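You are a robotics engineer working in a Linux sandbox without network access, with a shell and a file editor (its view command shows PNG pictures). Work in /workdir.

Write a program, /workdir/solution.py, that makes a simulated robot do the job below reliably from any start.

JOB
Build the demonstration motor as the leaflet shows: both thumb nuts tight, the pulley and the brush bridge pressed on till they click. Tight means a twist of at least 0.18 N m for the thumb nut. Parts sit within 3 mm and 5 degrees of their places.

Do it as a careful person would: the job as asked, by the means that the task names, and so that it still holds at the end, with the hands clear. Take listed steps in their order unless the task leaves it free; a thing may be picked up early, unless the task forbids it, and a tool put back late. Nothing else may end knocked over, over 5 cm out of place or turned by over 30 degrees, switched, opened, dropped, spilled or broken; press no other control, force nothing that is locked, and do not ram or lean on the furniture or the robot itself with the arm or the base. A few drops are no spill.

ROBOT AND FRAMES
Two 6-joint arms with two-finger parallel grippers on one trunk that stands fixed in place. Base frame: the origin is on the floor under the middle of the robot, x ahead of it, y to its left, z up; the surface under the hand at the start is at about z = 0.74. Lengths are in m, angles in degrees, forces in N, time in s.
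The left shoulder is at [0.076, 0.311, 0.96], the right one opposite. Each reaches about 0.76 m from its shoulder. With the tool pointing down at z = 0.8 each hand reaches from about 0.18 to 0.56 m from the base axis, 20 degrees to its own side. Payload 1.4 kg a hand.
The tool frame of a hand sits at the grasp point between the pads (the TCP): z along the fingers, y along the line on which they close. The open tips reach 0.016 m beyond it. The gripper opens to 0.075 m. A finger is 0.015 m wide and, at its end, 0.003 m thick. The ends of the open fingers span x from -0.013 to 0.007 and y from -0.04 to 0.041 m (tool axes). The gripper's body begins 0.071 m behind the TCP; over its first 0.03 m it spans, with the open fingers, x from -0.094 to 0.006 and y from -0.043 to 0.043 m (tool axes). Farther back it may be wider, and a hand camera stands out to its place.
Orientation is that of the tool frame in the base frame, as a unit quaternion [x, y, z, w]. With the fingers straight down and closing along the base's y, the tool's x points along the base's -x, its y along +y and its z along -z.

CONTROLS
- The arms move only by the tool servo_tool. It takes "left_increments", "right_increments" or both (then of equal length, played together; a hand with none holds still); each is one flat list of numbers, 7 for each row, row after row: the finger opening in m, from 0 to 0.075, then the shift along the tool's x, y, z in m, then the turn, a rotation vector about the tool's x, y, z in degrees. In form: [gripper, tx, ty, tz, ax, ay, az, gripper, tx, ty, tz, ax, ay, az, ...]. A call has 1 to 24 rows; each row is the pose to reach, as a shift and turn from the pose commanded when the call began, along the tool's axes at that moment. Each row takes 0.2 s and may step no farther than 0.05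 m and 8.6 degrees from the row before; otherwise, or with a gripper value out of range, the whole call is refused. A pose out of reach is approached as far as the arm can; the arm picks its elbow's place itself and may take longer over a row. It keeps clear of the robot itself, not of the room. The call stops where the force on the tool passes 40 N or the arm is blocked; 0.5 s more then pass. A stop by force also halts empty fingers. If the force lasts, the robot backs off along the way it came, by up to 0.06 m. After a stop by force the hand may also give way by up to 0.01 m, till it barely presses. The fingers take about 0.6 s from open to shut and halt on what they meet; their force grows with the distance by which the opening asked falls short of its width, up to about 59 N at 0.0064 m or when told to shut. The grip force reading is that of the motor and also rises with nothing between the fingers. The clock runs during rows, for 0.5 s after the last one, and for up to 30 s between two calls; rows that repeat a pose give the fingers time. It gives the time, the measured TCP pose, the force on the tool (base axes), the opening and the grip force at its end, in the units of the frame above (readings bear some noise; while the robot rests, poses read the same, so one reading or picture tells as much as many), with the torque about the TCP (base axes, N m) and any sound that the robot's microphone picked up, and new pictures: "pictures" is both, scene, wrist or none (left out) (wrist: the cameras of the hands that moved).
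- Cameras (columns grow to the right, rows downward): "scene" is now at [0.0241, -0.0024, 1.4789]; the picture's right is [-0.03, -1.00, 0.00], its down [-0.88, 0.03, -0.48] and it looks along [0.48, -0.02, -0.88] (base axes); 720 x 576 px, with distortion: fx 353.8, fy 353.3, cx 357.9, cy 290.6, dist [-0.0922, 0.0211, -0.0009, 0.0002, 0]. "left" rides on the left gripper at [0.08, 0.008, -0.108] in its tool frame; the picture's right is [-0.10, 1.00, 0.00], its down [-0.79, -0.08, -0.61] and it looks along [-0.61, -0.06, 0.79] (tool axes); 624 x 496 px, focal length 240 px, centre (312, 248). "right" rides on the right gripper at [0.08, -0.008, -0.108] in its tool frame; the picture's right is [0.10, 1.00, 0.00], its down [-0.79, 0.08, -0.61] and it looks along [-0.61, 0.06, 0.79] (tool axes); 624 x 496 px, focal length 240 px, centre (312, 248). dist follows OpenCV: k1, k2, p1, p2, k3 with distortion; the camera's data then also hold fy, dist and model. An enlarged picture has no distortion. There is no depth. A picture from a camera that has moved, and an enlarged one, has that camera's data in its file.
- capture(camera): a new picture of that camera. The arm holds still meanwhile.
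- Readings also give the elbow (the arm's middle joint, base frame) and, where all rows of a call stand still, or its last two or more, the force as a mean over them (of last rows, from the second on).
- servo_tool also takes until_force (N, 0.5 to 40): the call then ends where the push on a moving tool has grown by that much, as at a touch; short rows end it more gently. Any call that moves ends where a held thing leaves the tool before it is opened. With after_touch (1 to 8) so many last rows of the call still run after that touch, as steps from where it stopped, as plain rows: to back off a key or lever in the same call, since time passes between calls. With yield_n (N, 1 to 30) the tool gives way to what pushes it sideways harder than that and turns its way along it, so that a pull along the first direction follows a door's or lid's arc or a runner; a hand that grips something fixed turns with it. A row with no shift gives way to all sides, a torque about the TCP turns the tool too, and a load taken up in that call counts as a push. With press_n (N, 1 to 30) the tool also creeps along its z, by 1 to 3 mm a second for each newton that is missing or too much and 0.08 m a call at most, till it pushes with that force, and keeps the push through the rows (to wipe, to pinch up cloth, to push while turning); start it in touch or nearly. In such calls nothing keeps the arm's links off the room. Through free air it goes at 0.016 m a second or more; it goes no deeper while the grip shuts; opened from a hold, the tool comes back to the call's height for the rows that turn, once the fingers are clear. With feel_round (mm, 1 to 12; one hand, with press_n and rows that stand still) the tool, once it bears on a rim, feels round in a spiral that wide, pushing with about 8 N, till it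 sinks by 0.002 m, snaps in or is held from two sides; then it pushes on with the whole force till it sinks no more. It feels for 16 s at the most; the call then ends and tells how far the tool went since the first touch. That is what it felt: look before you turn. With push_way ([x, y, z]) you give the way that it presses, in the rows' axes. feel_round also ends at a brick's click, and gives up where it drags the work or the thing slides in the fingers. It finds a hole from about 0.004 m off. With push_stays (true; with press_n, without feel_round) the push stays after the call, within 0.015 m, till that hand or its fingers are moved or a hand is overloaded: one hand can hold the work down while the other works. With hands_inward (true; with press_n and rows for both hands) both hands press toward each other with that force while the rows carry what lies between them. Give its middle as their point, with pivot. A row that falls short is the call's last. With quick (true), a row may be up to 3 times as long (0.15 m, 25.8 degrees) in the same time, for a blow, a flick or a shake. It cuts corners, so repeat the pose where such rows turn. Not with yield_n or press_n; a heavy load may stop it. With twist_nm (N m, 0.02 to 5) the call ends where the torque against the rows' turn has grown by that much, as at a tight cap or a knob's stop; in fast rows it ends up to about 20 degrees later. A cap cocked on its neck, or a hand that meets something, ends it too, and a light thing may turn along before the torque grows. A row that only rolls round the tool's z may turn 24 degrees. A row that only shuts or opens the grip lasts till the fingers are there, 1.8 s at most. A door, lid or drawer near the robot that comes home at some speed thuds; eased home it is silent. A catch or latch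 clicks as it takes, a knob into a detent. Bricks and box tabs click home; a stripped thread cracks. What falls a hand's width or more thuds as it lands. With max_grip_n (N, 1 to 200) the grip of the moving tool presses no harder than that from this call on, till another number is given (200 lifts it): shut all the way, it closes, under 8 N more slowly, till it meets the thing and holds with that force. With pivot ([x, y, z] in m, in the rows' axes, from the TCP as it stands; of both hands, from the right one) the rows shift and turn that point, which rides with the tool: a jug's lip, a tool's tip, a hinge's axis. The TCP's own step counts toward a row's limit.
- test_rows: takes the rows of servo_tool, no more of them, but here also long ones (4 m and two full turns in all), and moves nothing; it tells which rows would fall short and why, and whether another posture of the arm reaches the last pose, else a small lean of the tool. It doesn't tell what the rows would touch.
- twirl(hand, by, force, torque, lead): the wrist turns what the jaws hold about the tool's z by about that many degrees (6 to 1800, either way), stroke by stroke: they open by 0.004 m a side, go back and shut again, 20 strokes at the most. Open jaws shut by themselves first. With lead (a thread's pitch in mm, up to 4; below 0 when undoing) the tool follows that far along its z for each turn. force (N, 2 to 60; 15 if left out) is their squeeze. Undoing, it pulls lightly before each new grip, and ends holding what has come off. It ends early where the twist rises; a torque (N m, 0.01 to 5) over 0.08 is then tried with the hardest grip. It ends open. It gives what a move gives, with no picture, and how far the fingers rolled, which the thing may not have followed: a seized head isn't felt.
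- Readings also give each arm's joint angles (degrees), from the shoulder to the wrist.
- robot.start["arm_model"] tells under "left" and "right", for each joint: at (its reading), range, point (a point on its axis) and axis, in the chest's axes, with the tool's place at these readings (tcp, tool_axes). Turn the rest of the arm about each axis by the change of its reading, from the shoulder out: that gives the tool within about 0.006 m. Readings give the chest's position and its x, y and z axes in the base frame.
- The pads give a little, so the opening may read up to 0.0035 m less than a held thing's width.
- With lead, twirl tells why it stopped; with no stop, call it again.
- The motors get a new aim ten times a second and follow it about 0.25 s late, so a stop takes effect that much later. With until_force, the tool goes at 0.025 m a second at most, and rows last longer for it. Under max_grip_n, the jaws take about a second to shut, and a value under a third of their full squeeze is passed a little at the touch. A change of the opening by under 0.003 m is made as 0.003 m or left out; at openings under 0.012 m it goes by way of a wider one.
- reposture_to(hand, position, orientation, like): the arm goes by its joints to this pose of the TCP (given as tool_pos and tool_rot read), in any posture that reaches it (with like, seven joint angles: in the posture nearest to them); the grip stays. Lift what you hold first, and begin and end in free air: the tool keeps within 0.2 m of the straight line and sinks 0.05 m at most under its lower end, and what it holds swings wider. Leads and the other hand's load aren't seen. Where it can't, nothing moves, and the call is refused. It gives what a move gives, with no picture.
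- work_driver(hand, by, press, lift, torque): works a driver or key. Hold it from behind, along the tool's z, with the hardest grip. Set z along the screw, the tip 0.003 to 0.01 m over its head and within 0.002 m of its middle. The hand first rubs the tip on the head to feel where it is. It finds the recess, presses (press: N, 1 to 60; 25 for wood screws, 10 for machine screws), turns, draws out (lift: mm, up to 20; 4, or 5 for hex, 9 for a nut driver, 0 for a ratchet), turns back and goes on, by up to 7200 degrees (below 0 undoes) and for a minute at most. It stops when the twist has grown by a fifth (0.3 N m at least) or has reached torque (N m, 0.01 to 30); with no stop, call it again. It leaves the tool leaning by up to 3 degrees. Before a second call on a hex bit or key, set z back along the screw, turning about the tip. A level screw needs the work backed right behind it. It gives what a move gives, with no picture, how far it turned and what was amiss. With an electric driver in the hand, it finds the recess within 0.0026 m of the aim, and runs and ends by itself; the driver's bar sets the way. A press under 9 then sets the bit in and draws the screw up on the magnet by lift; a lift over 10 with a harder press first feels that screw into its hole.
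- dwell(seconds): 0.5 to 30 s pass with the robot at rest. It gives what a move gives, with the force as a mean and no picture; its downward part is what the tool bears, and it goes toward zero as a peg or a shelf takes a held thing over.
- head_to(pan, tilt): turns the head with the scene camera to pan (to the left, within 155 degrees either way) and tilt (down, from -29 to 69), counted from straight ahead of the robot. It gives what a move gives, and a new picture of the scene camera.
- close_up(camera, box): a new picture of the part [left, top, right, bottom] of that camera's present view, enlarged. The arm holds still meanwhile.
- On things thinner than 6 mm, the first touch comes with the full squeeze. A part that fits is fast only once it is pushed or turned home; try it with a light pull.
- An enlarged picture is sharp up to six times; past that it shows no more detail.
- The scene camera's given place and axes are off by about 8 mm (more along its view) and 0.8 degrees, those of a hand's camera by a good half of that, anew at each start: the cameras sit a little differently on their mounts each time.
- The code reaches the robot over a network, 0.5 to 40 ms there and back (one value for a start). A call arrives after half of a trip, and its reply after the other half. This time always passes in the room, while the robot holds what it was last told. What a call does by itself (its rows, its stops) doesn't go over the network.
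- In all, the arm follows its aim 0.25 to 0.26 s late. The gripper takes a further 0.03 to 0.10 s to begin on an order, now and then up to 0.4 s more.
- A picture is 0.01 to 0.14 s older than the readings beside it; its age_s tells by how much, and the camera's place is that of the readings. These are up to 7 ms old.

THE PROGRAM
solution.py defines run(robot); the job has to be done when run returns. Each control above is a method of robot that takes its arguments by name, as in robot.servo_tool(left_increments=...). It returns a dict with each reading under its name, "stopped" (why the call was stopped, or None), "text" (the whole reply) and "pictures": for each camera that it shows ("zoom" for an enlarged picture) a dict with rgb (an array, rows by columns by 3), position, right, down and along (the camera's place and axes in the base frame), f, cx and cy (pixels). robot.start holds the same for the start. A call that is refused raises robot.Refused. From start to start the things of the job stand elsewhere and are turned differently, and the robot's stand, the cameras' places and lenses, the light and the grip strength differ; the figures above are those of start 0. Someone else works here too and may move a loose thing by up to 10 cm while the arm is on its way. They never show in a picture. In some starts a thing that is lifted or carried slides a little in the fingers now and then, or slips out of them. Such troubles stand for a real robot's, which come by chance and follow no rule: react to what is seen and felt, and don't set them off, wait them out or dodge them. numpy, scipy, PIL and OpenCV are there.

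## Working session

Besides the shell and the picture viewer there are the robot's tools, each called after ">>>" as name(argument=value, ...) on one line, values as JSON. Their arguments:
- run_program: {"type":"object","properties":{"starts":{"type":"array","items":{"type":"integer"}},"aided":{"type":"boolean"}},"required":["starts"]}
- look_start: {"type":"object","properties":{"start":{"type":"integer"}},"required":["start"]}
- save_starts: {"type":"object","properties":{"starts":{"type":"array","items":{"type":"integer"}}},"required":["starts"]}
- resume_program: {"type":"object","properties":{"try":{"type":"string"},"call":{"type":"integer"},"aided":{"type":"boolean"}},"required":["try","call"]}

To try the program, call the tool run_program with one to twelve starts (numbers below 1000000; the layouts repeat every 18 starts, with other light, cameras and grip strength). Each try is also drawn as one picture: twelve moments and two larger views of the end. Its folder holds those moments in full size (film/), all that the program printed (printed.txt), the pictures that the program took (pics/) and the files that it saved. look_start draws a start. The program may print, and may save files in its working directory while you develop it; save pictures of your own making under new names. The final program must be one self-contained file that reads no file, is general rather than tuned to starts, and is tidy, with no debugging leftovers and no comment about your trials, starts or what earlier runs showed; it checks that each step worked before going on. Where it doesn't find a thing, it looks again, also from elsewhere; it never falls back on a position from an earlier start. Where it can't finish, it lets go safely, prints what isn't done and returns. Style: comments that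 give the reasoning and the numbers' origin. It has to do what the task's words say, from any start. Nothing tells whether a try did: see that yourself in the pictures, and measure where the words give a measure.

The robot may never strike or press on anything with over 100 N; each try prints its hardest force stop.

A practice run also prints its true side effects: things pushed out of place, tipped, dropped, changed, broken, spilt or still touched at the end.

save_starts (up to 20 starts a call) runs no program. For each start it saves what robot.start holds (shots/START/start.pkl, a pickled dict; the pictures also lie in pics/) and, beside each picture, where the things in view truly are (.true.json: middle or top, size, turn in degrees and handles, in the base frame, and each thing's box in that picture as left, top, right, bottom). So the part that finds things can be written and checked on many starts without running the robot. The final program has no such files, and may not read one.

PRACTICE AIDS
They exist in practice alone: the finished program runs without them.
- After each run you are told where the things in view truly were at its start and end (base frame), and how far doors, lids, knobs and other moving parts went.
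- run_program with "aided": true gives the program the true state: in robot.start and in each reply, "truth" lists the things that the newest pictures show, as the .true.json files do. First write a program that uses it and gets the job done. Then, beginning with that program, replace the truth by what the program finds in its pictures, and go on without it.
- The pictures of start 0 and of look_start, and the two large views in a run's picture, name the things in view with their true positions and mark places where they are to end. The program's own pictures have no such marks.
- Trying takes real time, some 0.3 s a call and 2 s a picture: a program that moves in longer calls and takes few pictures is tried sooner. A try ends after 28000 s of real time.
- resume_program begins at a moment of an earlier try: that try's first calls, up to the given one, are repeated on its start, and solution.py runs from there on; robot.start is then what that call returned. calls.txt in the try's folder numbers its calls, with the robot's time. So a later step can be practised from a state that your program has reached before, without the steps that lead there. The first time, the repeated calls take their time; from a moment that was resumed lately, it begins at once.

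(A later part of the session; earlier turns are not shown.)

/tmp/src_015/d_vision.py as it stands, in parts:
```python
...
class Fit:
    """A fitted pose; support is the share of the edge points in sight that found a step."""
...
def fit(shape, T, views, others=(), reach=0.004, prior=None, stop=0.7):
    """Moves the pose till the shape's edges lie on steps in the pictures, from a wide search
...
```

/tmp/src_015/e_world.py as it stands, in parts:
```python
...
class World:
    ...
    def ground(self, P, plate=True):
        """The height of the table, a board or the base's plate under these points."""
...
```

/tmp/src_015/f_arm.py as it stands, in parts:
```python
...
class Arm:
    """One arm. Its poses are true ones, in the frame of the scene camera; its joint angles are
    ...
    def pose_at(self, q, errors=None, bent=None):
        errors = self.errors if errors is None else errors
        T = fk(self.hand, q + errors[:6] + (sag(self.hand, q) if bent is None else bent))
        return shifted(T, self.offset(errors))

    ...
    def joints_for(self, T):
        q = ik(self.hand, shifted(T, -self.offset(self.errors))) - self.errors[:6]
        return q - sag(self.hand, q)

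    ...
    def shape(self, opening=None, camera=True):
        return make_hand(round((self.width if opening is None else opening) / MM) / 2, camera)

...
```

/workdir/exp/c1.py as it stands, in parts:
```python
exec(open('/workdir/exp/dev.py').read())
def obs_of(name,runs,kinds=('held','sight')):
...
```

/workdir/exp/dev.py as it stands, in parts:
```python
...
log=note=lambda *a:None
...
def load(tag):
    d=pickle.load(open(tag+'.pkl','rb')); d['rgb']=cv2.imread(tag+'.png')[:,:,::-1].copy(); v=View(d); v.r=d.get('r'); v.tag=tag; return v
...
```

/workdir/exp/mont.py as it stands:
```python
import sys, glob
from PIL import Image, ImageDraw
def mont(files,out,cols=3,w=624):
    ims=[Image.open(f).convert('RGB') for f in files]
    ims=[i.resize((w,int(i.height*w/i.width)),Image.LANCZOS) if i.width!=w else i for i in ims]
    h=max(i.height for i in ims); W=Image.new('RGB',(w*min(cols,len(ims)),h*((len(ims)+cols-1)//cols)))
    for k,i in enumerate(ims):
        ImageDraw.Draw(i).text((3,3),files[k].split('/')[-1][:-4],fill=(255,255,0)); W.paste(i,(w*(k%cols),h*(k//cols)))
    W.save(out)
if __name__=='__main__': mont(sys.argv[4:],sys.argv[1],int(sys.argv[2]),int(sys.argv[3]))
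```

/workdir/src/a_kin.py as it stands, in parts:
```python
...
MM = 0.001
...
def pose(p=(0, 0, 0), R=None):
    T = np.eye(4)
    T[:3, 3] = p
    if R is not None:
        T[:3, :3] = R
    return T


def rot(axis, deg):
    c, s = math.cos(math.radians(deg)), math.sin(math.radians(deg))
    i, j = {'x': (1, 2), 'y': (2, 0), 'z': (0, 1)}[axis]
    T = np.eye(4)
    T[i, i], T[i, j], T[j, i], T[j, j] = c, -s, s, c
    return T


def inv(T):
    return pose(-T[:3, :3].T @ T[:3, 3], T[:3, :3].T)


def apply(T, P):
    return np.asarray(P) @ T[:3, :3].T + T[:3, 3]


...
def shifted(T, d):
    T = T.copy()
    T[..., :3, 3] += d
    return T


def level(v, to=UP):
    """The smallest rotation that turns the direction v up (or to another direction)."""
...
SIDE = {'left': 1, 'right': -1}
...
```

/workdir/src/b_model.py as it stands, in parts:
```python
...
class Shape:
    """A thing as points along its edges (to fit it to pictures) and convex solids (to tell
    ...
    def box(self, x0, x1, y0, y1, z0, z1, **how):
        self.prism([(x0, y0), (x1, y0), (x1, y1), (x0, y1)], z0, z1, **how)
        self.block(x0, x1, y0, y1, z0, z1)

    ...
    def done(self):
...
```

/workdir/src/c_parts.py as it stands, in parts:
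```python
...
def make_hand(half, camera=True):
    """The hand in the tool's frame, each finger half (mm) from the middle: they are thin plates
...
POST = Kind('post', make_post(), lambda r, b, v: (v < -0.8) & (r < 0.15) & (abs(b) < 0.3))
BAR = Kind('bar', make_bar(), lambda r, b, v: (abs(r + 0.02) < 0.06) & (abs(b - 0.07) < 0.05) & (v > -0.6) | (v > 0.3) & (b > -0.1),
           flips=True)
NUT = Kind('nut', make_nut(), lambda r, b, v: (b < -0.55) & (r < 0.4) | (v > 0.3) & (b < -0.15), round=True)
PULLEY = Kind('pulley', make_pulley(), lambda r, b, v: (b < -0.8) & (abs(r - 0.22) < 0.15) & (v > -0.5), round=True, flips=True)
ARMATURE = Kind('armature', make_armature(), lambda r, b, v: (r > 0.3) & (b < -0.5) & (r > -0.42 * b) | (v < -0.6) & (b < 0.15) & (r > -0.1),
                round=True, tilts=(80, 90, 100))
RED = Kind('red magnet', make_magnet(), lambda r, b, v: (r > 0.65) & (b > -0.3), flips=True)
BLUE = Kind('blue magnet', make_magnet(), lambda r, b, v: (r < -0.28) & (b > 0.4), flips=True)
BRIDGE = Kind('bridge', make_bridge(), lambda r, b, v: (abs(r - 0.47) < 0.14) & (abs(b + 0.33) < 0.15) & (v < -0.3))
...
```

```bash
cd /workdir; ls exp; cat exp/t1.py; cat exp/dev.py | head -70; grep -h 'heard' runs/015_*/log.txt | sed 's/"[a-z]* joints allow[^"]*",* *//' | cut -c1-200 | head -8; grep -h 'twirl' runs/015_*/log.txt | sed 's/"[a-z]* joints allow[^"]*",* *//; s/  */ /g' | cut -c1-220 | head -40
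```

```text
an10.py
an11.py
an12.py
an13.py
an3.py
an4.py
an5.pkl
an5.py
an6.py
an7.py
an8.pkl
an8.py
an9.py
an9b.py
c1.py
c2.py
c3.py
col.py
det.py
dev.py
e1.py
e10.py
e11.py
e2.py
e3.py
e4.py
e5.py
e6.py
e7.py
e8.py
e9.py
ed.py
full.py
g1.py
g2.py
g3.py
g4.py
g5.py
g6.py
g7.py
g8.py
h.py
k.py
lab.pkl
lab.py
lay.py
mont.py
plot.py
t1.py
t2.py
t_kin.py
x.py
import os,sys; os.chdir('/tmp'); exec(open('/workdir/solution.py').read())
def log(*a): print(*a)
class Fake: Refused=Exception; start=pickle.load(open('/workdir/shots/0/start.pkl','rb'))
rng=np.random.default_rng(0)
for h in SIDE:
    for _ in range(200):
        q=rng.uniform([-60,-20,40,-60,40,-110],[60,60,120,80,140,110]); e=np.abs(ik(h,fk(h,q))-q).max()
        if e>1e-6 and slack(q)>0: print('ik',q,e)
for f in sys.argv[1:]:
    c=Builder(Fake); restore(c,'/workdir/runs/'+f); t=time.time(); way,bl=c.base_goal(); print('goal t',time.time()-t)
    if len(way)>1: arm,G=c.base_grip(way[-1]); print(arm.hand,six(G))
    c.world.move_base(way[-1])
    for seat in SEATS:
        part=[p for p in c.world.parts if p.kind is seat.kind and not p.seat][0]; t=time.time(); plan=c.plan(part,seat)
        print(seat.name,plan and ('%.1f'%plan[0],[(a.arm.hand[0],g.hold.lean,round(g.hold.width/MM),round(float(g.cost),1),round(float(h.cost),1)) for a,g,b,h in plan[1]]),'%.1fs'%(time.time()-t))
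        part.seat=seat; c.world.move_base(c.world.base.T)
import glob, pickle, time, sys, os
log=note=lambda *a:None
for _f in sorted(glob.glob('/workdir/src/*.py')): exec(compile(open(_f).read(),_f,'exec'))
np.set_printoptions(precision=4,suppress=True,linewidth=170)
def load(tag):
    d=pickle.load(open(tag+'.pkl','rb')); d['rgb']=cv2.imread(tag+'.png')[:,:,::-1].copy(); v=View(d); v.r=d.get('r'); v.tag=tag; return v
def draw(v,things,others=(),z=1,img=None,col=(0,255,0)):
    im=cv2.resize(v.rgb[:,:,::-1],None,fx=z,fy=z,interpolation=cv2.INTER_CUBIC) if img is None else img
    im=np.ascontiguousarray(im)
    for sh,T in things:
        for u in in_sight(sh,T,v,[t for t in things if t[1] is not T]+list(others))[1]:
            if np.abs(u).max()<5000: cv2.circle(im,tuple(int(x) for x in ((u+0.5)*z-0.5)*16),12,col,-1,cv2.LINE_AA,4)
    return im
def sheet(ims,out,cols=3,w=None):
    if w: ims=[cv2.resize(i,(w,int(i.shape[0]*w/i.shape[1])),interpolation=cv2.INTER_AREA) for i in ims]
    h=max(i.shape[0] for i in ims); w=max(i.shape[1] for i in ims); cols=min(cols,len(ims))
    W=np.zeros((h*((len(ims)+cols-1)//cols),w*cols,3),np.uint8)
    for k,i in enumerate(ims): W[h*(k//cols):h*(k//cols)+i.shape[0],w*(k%cols):w*(k%cols)+i.shape[1]]=i
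    cv2.imwrite(out,W)
def pnp(v,P,uv):
    K=np.array([[v.f,0,v.c[0]],[0,v.f,v.c[1]],[0,0,1]])
    ok,r,t=cv2.solvePnP(np.array(P,float)*MM,np.array(uv,float),K,None,flags=cv2.SOLVEPNP_SQPNP)
    r,t=cv2.solvePnPRefineLM(np.array(P,float)*MM,np.array(uv,float),K,None,r,t)
    return v.T@pose(t.ravel(),turn(r.ravel()))
def tri(obs):
    A=np.zeros((3,3)); b=np.zeros(3)
    for v,T,uv in obs:
        o=apply(inv(T),v.eye); d=unit(T[:3,:3].T@v.ray(uv)); M=np.eye(3)-np.outer(d,d); A+=M; b+=M@o
    return np.linalg.solve(A,b)/MM
def onplane(v,T,uv,axis,val):
    o=apply(inv(T),v.eye); d=T[:3,:3].T@v.ray(uv); return (o+d*(val*MM-o[axis])/d[axis])/MM
def calib(builder,params,free,obs,iters=6,reach=0.002,verbose=True):
    """obs: list of [views,T,others]"""
    params=dict(params)
    for it in range(iters):
        sh=builder(**params); alts=[builder(**{**params,k:params[k]+0.01}) for k in free]
        Hs=np.eye(len(free))*0.5; gs=np.zeros(len(free)); sup=[]
        rr=reach*(0.6**min(it,3))
        for o in obs:
            views,T,others=o[:3]
            F=fit(sh,T,views,others,reach=max(rr,0.001),prior=o[3] if len(o)>3 else None); T=o[1]=F.T; sup.append(F.support)
            n6=6+len(free); H=np.zeros((n6,n6)); g=np.zeros(n6); H[:6,:6]=np.diag([1e3]*3+[10]*3)
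            if len(o)>3: H[:6,:6]=np.diag(1/(np.array(o[3][1])*np.r_[1,1,1,[np.pi/180]*3])**2)
            for v in views:
                P,uv,n,keep=in_sight(sh,T,v,others)
                if len(P)<5: continue
                r=max(3,rr*v.f/np.linalg.norm(T[:3,3]-v.eye))
                off,sure=steps_across(v,uv,n,r); sg=max(0.7,r*0.3)
                w=sure*np.exp(-0.5*(off/sg)**2); w/=w.sum(1,keepdims=True)+0.15
                X=(P-v.eye)@v.T[:3,:3]; d=(np.c_[n,-(n*X[:,:2]).sum(1)/X[:,2]]*(v.f/X[:,2:]))@v.T[:3,:3].T
                cols=[]
                for a in alts:
                    if len(a.P)!=len(sh.P): cols.append(np.zeros(len(P))); continue
                    P2,_,k2=outline(a,T,v.eye); full=np.full((len(a.P),3),np.nan); full[k2]=P2
                    cols.append(np.nan_to_num(((full[keep]-P)*d).sum(1)/0.01))
                J=np.c_[d,np.cross(P-T[:3,3],d),np.array(cols).T]
                H+=(J.T*w.sum(1))@J/sg**2; g+=J.T@(w*off).sum(1)/sg**2
            K=np.linalg.solve(H[:6,:6],H[:6,6:]); Hs+=H[6:,6:]-H[6:,:6]@K; gs+=g[6:]-K.T@g[:6]
        x=np.linalg.solve(Hs,gs)
        for k,dx in zip(free,x): params[k]+=float(np.clip(1.3*dx,-1,1))
        if verbose and (it==iters-1): print(it,'sup %.2f'%np.mean(sup),' '.join(f'{k}={params[k]:.2f}' for k in free))
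    return params
def truthpose(t):
    return pose(t['centre'])@rot('z',t['yaw'])
import inspect
defaults=lambda f:{k:float(p.default) for k,p in inspect.signature(f).parameters.items()}
def tpics(name,starts=range(1,13)):
    for s in starts:
        tr=[t for t in pickle.load(open(f'/workdir/runs/005_start{s}/scene.pkl','rb'))['r']['truth']]
        for i,t in enumerate(tr):
  SAYS 644 servo_tool ['heard: snap']
  SAYS 654 servo_tool ['heard: pop']
 SAYS 288 twirl ['fingers rolled: 40.0', 'strokes: 1', 'stopped: the grip shut on nothing']
 twirl [ 0.1 -4.3 4.2 0.8 -0.1 140.2] [-41. 22. 108. 51. 88. -73.] 0.0 the grip shut on nothing
 SAYS 320 twirl ['fingers rolled: 140.0', 'strokes: 2', 'stopped: the grip shut on nothing']
 twirl [ 1.1 -6.7 4.2 0.6 0.2 39.7] [-38. 53. 58. 70. 88. 30.] 0.0 the grip shut on nothing
 SAYS 358 twirl ['fingers rolled: 360.0', 'strokes: 3']
 twirl [ 1.8 -0.2 -2.8 0.8 -1.2 0.9] [-47. 49. 66. 61. 91. 57.] 0.0378 None
 SAYS 360 twirl ['fingers rolled: 401.0', 'strokes: 4']
 twirl [ 3.4 0.9 -2.6 0.8 -0.8 -38.6] [-48. 42. 79. 56. 90. 95.] 0.075 None
 SAYS 362 twirl ['fingers rolled: 540.0', 'strokes: 4']
 twirl [ 1.6 3.2 3.3 1. -1.3 -37.4] [-48. 43. 76. 58. 91. 94.] 0.075 None
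 SAYS 401 twirl ['fingers rolled: 360.0', 'strokes: 3']
 twirl [-0.8 0.3 -3.7 0.9 -0.9 1.8] [-61. 34. 91. 51. 90. 13.] 0.0577 None
 SAYS 403 twirl ['fingers rolled: 800.0', 'strokes: 6']
 twirl [ -2.2 -1.6 -5.7 -0.2 -1.3 -75.2] [-66. 26. 104. 46. 89. 84.] 0.0378 None
 SAYS 405 twirl ['fingers rolled: 550.0', 'strokes: 4']
 twirl [ -1.3 -2.3 1.5 0. -1.7 -83.7] [-66. 24. 105. 47. 90. 93.] 0.075 None
 SAYS 296 twirl ['fingers rolled: 360.0', 'strokes: 3']
 twirl [ -2.3 -10.1 0. 0.7 1.5 -178.5] [-41. 49. 66. 66. 93. 71.] 0.0389 None
 SAYS 298 twirl ['fingers rolled: 4.0', 'strokes: 1', 'stopped: the grip shut on nothing']
 twirl [ -1.7 -15.4 -7.4 -1.2 -2.6 -75. ] [-34. 58. 52. 72. 90. -25.] 0.0533 the grip shut on nothing
 SAYS 442 twirl ['fingers rolled: 360.0', 'strokes: 3']
 twirl [ 2.1 1.5 2.4 -0.5 1.8 1.7] [-58. 26. 102. 49. 91. 45.] 0.0378 None
 SAYS 444 twirl ['fingers rolled: 950.0', 'strokes: 6']
 twirl [ 3.5 2. -2.2 -1.1 1.7 -44.8] [-60. 20. 112. 45. 91. 89.] 0.0378 None
 SAYS 446 twirl ['fingers rolled: 900.0', 'strokes: 6']
 twirl [ 3.6 3.1 -2.3 -1.1 2. -41.2] [-60. 21. 111. 45. 91. 86.] 0.0378 None
 SAYS 391 twirl ['fingers rolled: 360.0', 'strokes: 5']
 twirl [-1.4 1.9 -9. -1.1 -0.4 1.5] [-38. 32. 98. 54. 92. -26.] 0.0594 None
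 SAYS 393 twirl ['fingers rolled: 42.0', 'strokes: 2', 'stopped: the twist at the wrist rose to the torque asked for']
 twirl [-1.4 -1.5 -9.7 -0.7 1.3 -2.3] [-39. 33. 97. 55. 90. -24.] 0.0591 the twist at the wrist rose to the torque asked for
 SAYS 424 twirl ['fingers rolled: 338.0', 'strokes: 5', 'stopped: the twist at the wrist rose to the torque asked for']
 twirl [ 0.6 3.2 -14. 2.4 -3.2 134.3] [-53. 59. 50. 74. 90. -25.] 0.0745 the twist at the wrist rose to the torque asked for
```

```bash
cd /workdir; grep -rh 'mean' runs/00[1-9]*/printed.txt runs/00[1-9]*/log.txt 2>/dev/null | head -5 | cut -c1-300; python3 -c "
import pickle;s=pickle.load(open('shots/0/start.pkl','rb'));print([k for k in s])"; ls shots; cat runs/015_start12/printed.txt | head
```

```text
left_mean force: [-0.42, -0.76, -1.25]
right_mean force: [-0.09, 0.2, -0.08]
left_mean force: [0.82, 1.09, 0.52]
right_mean force: [0.67, -0.17, 0.23]
left_mean force: [0.34, 0.96, 0.04]
['stopped', 'text', 'time_s', 'left_tool_pos', 'left_tool_rot', 'left_ft_force', 'left_torque', 'left_grip_width', 'left_finger_force', 'left_joint angles', 'left_elbow', 'right_tool_pos', 'right_tool_rot', 'right_ft_force', 'right_torque', 'right_grip_width', 'right_finger_force', 'right_joint angles', 'right_elbow', 'chest position', 'chest axes', 'head pan, tilt', 'pictures', 'arm_model']
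0
1
10
11
12
13
14
15
16
17
2
3
4
5
6
7
8
9
Trying again: the post is not where it was
Trying again: the post is not where it was
Trying again: the post is not where it was
Trying again: the post is not where it was
Trying again: the post is not where it was
Trying again: the post is not where it was
Trying again: the post is not where it was
gave up the post is not where it was
```

```bash
cd /workdir; ./lg 015_start12 . 400 | grep -v feed | tail -32 | cut -c1-150; for s in 4 5 9 13; do echo == $s; ./lg 015_start$s . 2000 | grep 'TROUBLE\|GAVE\|HALT\|REPLAN\|ASIDE' | cut -c1-130 | uniq -c; done
```

```text
spot post 0.92
PLAN post at the commutator end 6.7 [('l', -120, 52, (0.2), (0.2)), ('l', -75, 52, (0.1), (0.1)), ('l', -60, 52, (0.7), (0.8)), ('l', 0, 52, (0.0), (0
n003_sight post 0.45 [ 2.4 1.8 89.2] [-7.3 5.2 2.3]
TROUBLE the post is not where it was
base 0.93 [ 0. -0. -0.2 -0. -0.1 -0. ]
spot post 0.91
PLAN post at the commutator end 6.7 [('l', -120, 52, (0.2), (0.2)), ('l', -75, 52, (0.1), (0.1)), ('l', -60, 52, (0.7), (0.8)), ('l', 0, 52, (0.0), (0
RESYNC left [ 0.1 -1.1 1.7 -0.8 -0.1 -0.2] [-2.3 0.2 -0.2]
n004_sight post 0.45 [ 2.6 2.2 89.4] [-7.4 6.5 2.7]
TROUBLE the post is not where it was
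base 0.93 [ 0. -0. -0.2 -0. -0.1 -0. ]
spot post 0.92
PLAN post at the commutator end 6.7 [('l', -120, 52, (0.2), (0.2)), ('l', -75, 52, (0.1), (0.1)), ('l', -60, 52, (0.7), (0.8)), ('l', 0, 52, (0.0), (0
RESYNC left [ 0.1 1. -1.8 0.9 0.1 0. ] [-3. -0.2 1.3]
n005_sight post 0.40 [ 0. 2.1 -90.8] [-7.6 0.8 2.7]
TROUBLE the post is not where it was
base 0.92 [ 0. 0. -0.2 -0. -0.1 0. ]
spot post 0.92
PLAN post at the commutator end 6.7 [('l', -120, 52, (0.2), (0.2)), ('l', -75, 52, (0.1), (0.1)), ('l', -60, 52, (0.7), (0.8)), ('l', 0, 52, (0.0), (0
n006_sight post 0.50 [ 2.5 2.2 89.4] [-6.8 4.7 1.7]
TROUBLE the post is not where it was
base 0.92 [-0. -0. -0.2 -0. -0.1 -0. ]
spot post 0.93
PLAN post at the commutator end 6.7 [('l', -120, 52, (0.2), (0.2)), ('l', -75, 52, (0.1), (0.1)), ('l', -60, 52, (0.7), (0.8)), ('l', 0, 52, (0.0), (0
n007_sight post 0.51 [ 2.4 2.1 89.4] [-6.5 4.5 1.4]
TROUBLE the post is not where it was
base 0.93 [-0. 0. -0.2 -0. -0.1 0. ]
spot post 0.92
PLAN post at the commutator end 6.7 [('l', -120, 52, (0.2), (0.2)), ('l', -75, 52, (0.1), (0.1)), ('l', -60, 52, (0.7), (0.8)), ('l', 0, 52, (0.0), (0
n008_sight post 0.47 [ -1.1 2.4 -90.8] [-6.9 5. 2. ]
TROUBLE the post is not where it was
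GAVE UP the post is not where it was
== 4
      1 TROUBLE the nut is not where it was
      1 TROUBLE the left arm was stopped: stopped in row 6 (left hand): the held thing left the tool; the commanded pose is now the measur
      2 TROUBLE the left arm was stopped: stopped in row 5 (left hand): the arm was blocked; the commanded pose is now the measured one
      1 HALTED
== 5
      1 TROUBLE the fingers met something beside the bar
      1 TROUBLE the bar is not where it was
      1 TROUBLE the fingers met something beside the nut
      6 TROUBLE the nut is not where it was
      1 GAVE UP the nut is not where it was
== 9
      1 TROUBLE the left arm was stopped: stopped in row 6 (left hand): the held thing left the tool; the commanded pose is now the measur
      1 TROUBLE the bar is not where it was
      1 ASIDE blue magnet 4.7 1
      7 TROUBLE no grip brings the pulley to its place
      1 GAVE UP no grip brings the pulley to its place
== 13
      1 REPLAN bar 18.9 72.8 False
      1 TROUBLE the pulley doesn't lie in the fingers as it should
      1 TROUBLE the right arm was stopped: stopped in row 19 (right hand): the arm was blocked; the commanded pose is now the measured one
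      1 TROUBLE the right arm was stopped: stopped in row 18 (right hand): the arm was blocked; the commanded pose is now the measured one
      1 TROUBLE the right arm was stopped: stopped in row 19 (right hand): the arm was blocked; the commanded pose is now the measured one
      3 TROUBLE the right arm was stopped: stopped in row 18 (right hand): the arm was blocked; the commanded pose is now the measured one
      1 GAVE UP the right arm was stopped: stopped in row 18 (right hand): the arm was blocked; the commanded pose is now the measured one
```

```bash
cd /workdir; python3 exp/mont.py /tmp/m.png 3 500 runs/015_start12/n002_sight.jpg runs/015_start12/n004_sight.jpg runs/015_start12/n006_sight.jpg; ./lg 015_start12 . 12; grep '^cal' runs/015_start12/log.txt | cut -c1-220; ./lg 015_start5 . 2000 | grep 'sight nut' | cut -c1-120
```

```text
CHECKPOINT cal call 46 sim 75 wall 117 cpu 12
GOAL [ 512. 15. 758. -0. -0. -159.] [ 385. 0. 758. -0. 0. -129.] ease -90 -> 15 []
n001_base 0.84 616 [-0.1 -0.6 -0.6 -0.3 -0.2 0.1]
base 0.92 [-2.6 4. -0.2 -0. -0.1 -0.9]
GOAL [ 399. 1. 758. -0. -0. -132.] [ 399. 1. 758. -0. -0. -132.] ease 13 -> 13 []
CHECKPOINT base call 70 sim 110 wall 161 cpu 13
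PLAN post at the commutator end 6.7 [('l', -120, 52, (0.2), (0.2)), ('l', -75, 52, (0.1), (0.1)), ('l', -60, 52, (0.7), (0.8)), ('l', 0, 52, (0.0), (0.0))] cpu 0.2
n002_sight post 0.43 [ 2.4 2. 89.6] [-7.7 5.5 2.7]
TROUBLE the post is not where it was
base 0.92 [ 0. 0.1 -0.2 -0. -0.1 -0. ]
spot post 0.92
PLAN post at the commutator end 6.7 [('l', -120, 52, (0.2), (0.2)), ('l', -75, 52, (0.1), (0.1)), ('l', -60, 52, (0.7), (0.8)), ('l', 0, 52, (0.0), (0.0))] cpu 0.2
cal left [-31.  45.  58.  62.  91. -10.] 0.89 0.89 [ 0.6 -0.9  0.1  2.1  0.7 -1.  -1.1  0.7  1.3 -0.1 -1.4  0.6  0.2 -0.   0. ] 0.1
cal left [ -16.   23.  110.   20.  113. -111.] 0.87 0.89 [ 0.3 -1.4  0.6  2.   1.2 -1.  -0.1  0.1  0.3 -1.  -1.2  0.6  0.2  0.4  0.2] 0.9
cal left [-15.  33.  85.  46. 122. 107.] 0.89 0.87 [ 0.2 -1.3  0.6  2.2  1.2 -1.   0.1 -0.5  1.5 -0.8 -1.7  0.7  0.   0.3  0.1] 1.4
cal left [-46.  24. 111.  18.  72. 108.] 0.86 0.87 [ 0.6 -1.7  0.9  2.4  1.4 -0.8 -1.1 -1.2  0.5 -0.6 -1.6  0.7  0.   0.2  0.1] 2.0
cal right [ 35.  52.  45.  68.  90. -14.] 0.89 0.91 [ 0.4 -0.9  0.1  0.4  1.1 -1.5  2.3 -4.   0.7  3.1  1.4  4.1  0.   0.1 -0.3] 0.4
cal right [  21.   40.   81.   42.   56. -111.] 0.89 0.90 [-0.5 -1.   0.4  0.5  0.4 -2.6 -3.2 -0.8  2.   4.   0.9  4.2 -0.2 -0.4 -0.5] 0.8
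cal right [ 51.  35.  84.  44. 121. 102.] 0.84 0.89 [-0.8 -1.9  1.   1.1  0.2 -2.9 -3.7  0.5  0.4  3.9  0.9  4.3 -0.2 -0.3 -0.5] 1.4
cal right [ 13.  34.  91.  37.  57. 102.] 0.90 0.89 [-0.7 -1.7  0.9  0.9  0.1 -2.8 -3.4  0.2  1.   3.8  0.9  4.2 -0.2 -0.3 -0.6] 1.7
n076_sight nut 0.85 [-0.2 1.2 0. ] [-5.8 -0.9 -1.7]
n086_sight nut 0.77 [-0.6 1.4 -1.2] [-6.8 5.7 -2.6]
n087_sight nut 0.51 [ 3.6 2.2 -1.1] [-7.9 7. -1.5]
n088_sight nut 0.49 [-19.7 -4.6 0.2] [-7.8 8.3 0.6]
n089_sight nut 0.52 [-13.5 4.7 -6.4] [-9. 9. 0.7]
n090_sight nut 0.50 [-14.2 -9.6 5.2] [-6.8 8.3 0.1]
n091_sight nut 0.54 [-14.5 4.5 -6.6] [-8.5 6.9 -0.4]
n092_sight nut 0.48 [-10.8 -6.5 3.2] [-7.2 6.9 -1. ]
```

View /tmp/m.png

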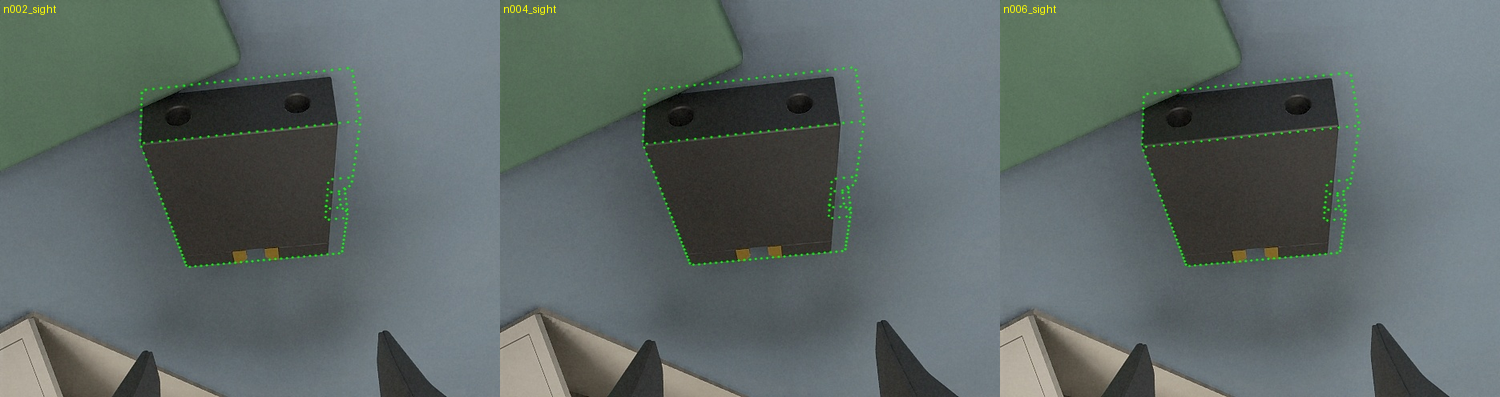

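```bash
cd /workdir; cat > exp/an14.py <<'E'
exec(open('/workdir/exp/dev.py').read())
class Fake: Refused=Exception; start=pickle.load(open('/workdir/shots/0/start.pkl','rb'))
K={k.name:k for k in (POST,BAR,NUT,PULLEY,ARMATURE,RED,BLUE,BRIDGE)}
out=[]
for run in sorted(glob.glob('/workdir/runs/015_*')):
    S=pickle.load(open(run+'/cp_cal.pkl','rb')); arms=[Arm(Fake,h) for h in SIDE]
    for a,d in zip(arms,S['arms']): a.errors=d['errors']
    w=World()
    for h,T in S['boards']: b=Shape(10); b.box(-h[0]/MM,h[0]/MM,-h[1]/MM,h[1]/MM,0,6); w.boards.append((b.done(),T))
    L=open(run+'/log.txt').read().split('\n')
    for f in sorted(glob.glob(run+'/n*_sight.pkl')):
        v=load(f[:-4]); kind=K[v.r['name']]; T=v.r['things'][0]; tag=os.path.basename(f)[:-4]
        if kind is ARMATURE or T is None: continue
        i=[k for k,l in enumerate(L) if l.startswith(tag)][0]; p=[l for l in L[:i] if l.startswith('PLAN')][-1]; arm=arms[int("('r'" in p[p.index('['):][:6])]
        q=arm.joints_for(v.T@inv(arm.mount)); 
        for _ in range(3): q=q+arm.joints_for(v.T@inv(arm.mount))-arm.joints_for(arm.pose_at(q))
        hand=[(make_hand(35,False),arm.pose_at(q))]
        best=Fit(None,-1); m=apply(T,kind.middle); ray=(m-v.eye)/(v.eye-m)[2]
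        for d in (0,0.005,0.01,0.015):
          for S_ in ([np.eye(4)]+([pose(kind.middle)@rot('x',a)@pose(-kind.middle) for a in (90,-90)] if kind is POST else [])):
            g=shifted(T,ray*d)@S_; F=fit(kind.shape,g,[v],hand,0.004,(g,(.01,.01,.01,10,10,10))); best=max(best,F,key=lambda f:f.support)
        P=apply(best.T,kind.shape.P); T=best.T
        up=T[2,:3]; ax=np.abs(up).argmax(); n=T[:3,ax]*np.sign(up[ax]); flat=pose(apply(T,kind.middle),level(n)@T[:3,:3])@pose(-kind.middle)
        P=apply(flat,kind.shape.P); dz=P[:,2].min()-w.ground(P).max()
        if best.support>0.8 and n[2]>0.998:
            print(run[-7:],tag,kind.name,arm.hand[0],q.round(),'%.2f'%best.support,'dz %.1f'%(dz/MM),np.degrees(n[:2]).round(1),(best.T[:2,3]).round(2))
            out.append((run,arm.hand,arm.errors,q,inv(v.T)@best.T,kind.name,dz,n))
pickle.dump(out,open('/tmp/an14.pkl','wb'))
E
python3 exp/an14.py | sed 's/  */ /g'
```

```text
_start0 n002_sight post l [ -9. 16. 119. 46. 88. -51.] 0.92 dz -2.7 [ 0.3 -0.3] [0.32 0.22]
_start0 n012_sight post l [-16. 51. 62. 54. 94. 22.] 0.94 dz -4.2 [ 0.2 -0.1] [0.53 0.17]
_start0 n028_sight bar l [-18. 46. 78. 56. 89. 32.] 0.91 dz -2.5 [-0.4 0.2] [0.45 0.2 ]
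_start0 n029_sight bar l [-18. 46. 78. 56. 89. 32.] 0.92 dz -2.5 [-0.4 0.2] [0.44 0.2 ]
_start0 n037_sight bar l [-4. 59. 51. 57. 98. 32.] 0.95 dz -4.9 [-0.3 0.5] [0.56 0.26]
_start0 n045_sight nut l [ 8. 45. 80. 55. 88. -23.] 0.91 dz -2.5 [ 0.4 -0.6] [0.45 0.35]
_start0 n055_sight nut l [-28. 27. 112. 43. 86. 87.] 0.95 dz -0.8 [0.4 0.3] [0.38 0.19]
_start0 n065_sight pulley r [ 21. 50. 79. 30. 132. 59.] 0.94 dz -1.1 [0.4 0.2] [ 0.56 -0.21]
_start0 n080_sight red magnet r [ 13. 21. 109. 38. 87. -18.] 0.94 dz -1.4 [0.1 0.2] [ 0.4 -0.23]
_start0 n088_sight blue magnet r [ -8. 20. 109. 48. 106. 75.] 0.99 dz -1.3 [0.4 0.5] [ 0.38 -0.35]
_start0 n105_sight bridge r [ -8. 49. 85. 59. 119. -65.] 0.90 dz 0.6 [1. 0.1] [ 0.36 -0.54]
_start0 n108_sight bridge r [-31. 26. 99. 43. 83. -30.] 0.87 dz -2.0 [0.3 0.5] [ 0.38 -0.5 ]
_start0 n115_sight bridge r [-31. 28. 96. 50. 78. -60.] 0.87 dz -2.0 [0. 0.3] [ 0.38 -0.5 ]
_start0 n129_sight bridge r [-30. 27. 98. 43. 84. -28.] 0.87 dz -2.3 [0.3 0.4] [ 0.38 -0.5 ]
start12 n002_sight post l [ 4. 63. 49. 37. 101. 22.] 0.92 dz -10.0 [ 1. -0.5] [0.62 0.34]
start12 n003_sight post l [ 4. 63. 48. 37. 101. 22.] 0.92 dz -10.4 [ 0.2 -0.2] [0.62 0.34]
start12 n004_sight post l [ 4. 64. 47. 37. 101. 22.] 0.91 dz -10.4 [ 0.3 -0.3] [0.62 0.34]
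start12 n005_sight post l [ 4. 65. 47. 37. 101. 22.] 0.90 dz -8.9 [ 0.3 -0.3] [0.62 0.34]
start12 n006_sight post l [ 4. 63. 49. 37. 101. 22.] 0.93 dz -10.3 [ 0.2 -0.1] [0.62 0.34]
start12 n007_sight post l [ 4. 63. 49. 37. 101. 22.] 0.91 dz -10.3 [ 0.2 -0.2] [0.62 0.34]
start12 n008_sight post l [ 4. 63. 49. 37. 101. 22.] 0.91 dz -10.5 [ 0.2 -0.1] [0.62 0.34]
start13 n002_sight post l [ -7. 41. 82. 53. 90. -83.] 0.91 dz -3.7 [ 0. -0.2] [0.5 0.21]
start13 n012_sight post l [ -9. 10. 126. 41. 90. -16.] 0.94 dz -1.5 [-0.4 -0.1] [0.3 0.25]
start13 n039_sight bar l [-15. 36. 95. 45. 90. -12.] 0.94 dz -2.5 [-0.6 0.2] [0.42 0.2 ]
start13 n063_sight nut l [-29. 31. 103. 42. 91. 59.] 0.92 dz -1.8 [-0. 0.6] [0.4 0.16]
start13 n075_sight nut l [-27. 26. 111. 42. 90. -15.] 0.96 dz -0.5 [-0.6 0.3] [0.33 0.16]
_start4 n002_sight post l [-20. 39. 82. 56. 106. 79.] 0.93 dz -1.9 [0.2 0.3] [0.46 0.15]
_start4 n012_sight post l [-27. 35. 91. 55. 91. 18.] 0.94 dz -1.2 [0.2 0.1] [0.38 0.15]
_start4 n030_sight bar l [ 8. 35. 97. 49. 91. -98.] 0.92 dz -2.7 [-0.1 -1.9] [0.45 0.31]
_start4 n050_sight nut l [-29. 21. 122. 38. 90. -23.] 0.90 dz 0.4 [-0.4 0.3] [0.28 0.15]
_start5 n002_sight post l [ 9. 36. 88. 52. 91. -85.] 0.93 dz -4.5 [ 0.9 -0.5] [0.48 0.31]
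_start5 n010_sight post l [ -6. 7. 132. 37. 90. 57.] 0.93 dz -1.5 [ 0.1 -0.2] [0.31 0.31]
_start5 n034_sight bar l [ 19. 29. 106. 39. 91. 8.] 0.91 dz -3.5 [ 0.7 -0.3] [0.38 0.4 ]
_start5 n062_sight bar l [ 56. 11. 134. 31. 91. -36.] 0.88 dz -0.6 [ 0.5 -1.5] [0.21 0.45]
_start5 n076_sight nut l [ -5. 4. 139. 31. 89. -38.] 0.95 dz -0.7 [ 0. -0.7] [0.28 0.25]
_start9 n002_sight post l [ -1. 20. 115. 49. 91. 95.] 0.94 dz -1.1 [-0.2 -0.2] [0.38 0.33]
_start9 n003_sight post l [ -1. 19. 115. 49. 91. 95.] 0.93 dz -1.2 [-0.2 -0.2] [0.38 0.33]
_start9 n029_sight post l [-18. 49. 67. 54. 85. -27.] 0.97 dz -1.6 [-0. -0.3] [0.51 0.15]
_start9 n046_sight bar l [-15. 60. 52. 70. 91. 64.] 0.92 dz -1.8 [-0. 0.] [0.52 0.21]
_start9 n054_sight bar l [ 3. 56. 59. 56. 102. 38.] 0.96 dz -1.7 [-0.7 0. ] [0.55 0.32]
_start9 n062_sight nut l [ 10. 40. 88. 53. 90. -51.] 0.88 dz -0.2 [-0. -0.6] [0.44 0.34]
_start9 n072_sight nut l [ 3. 53. 64. 63. 91. -22.] 0.95 dz -0.5 [-0. -0.1] [0.48 0.31]
```

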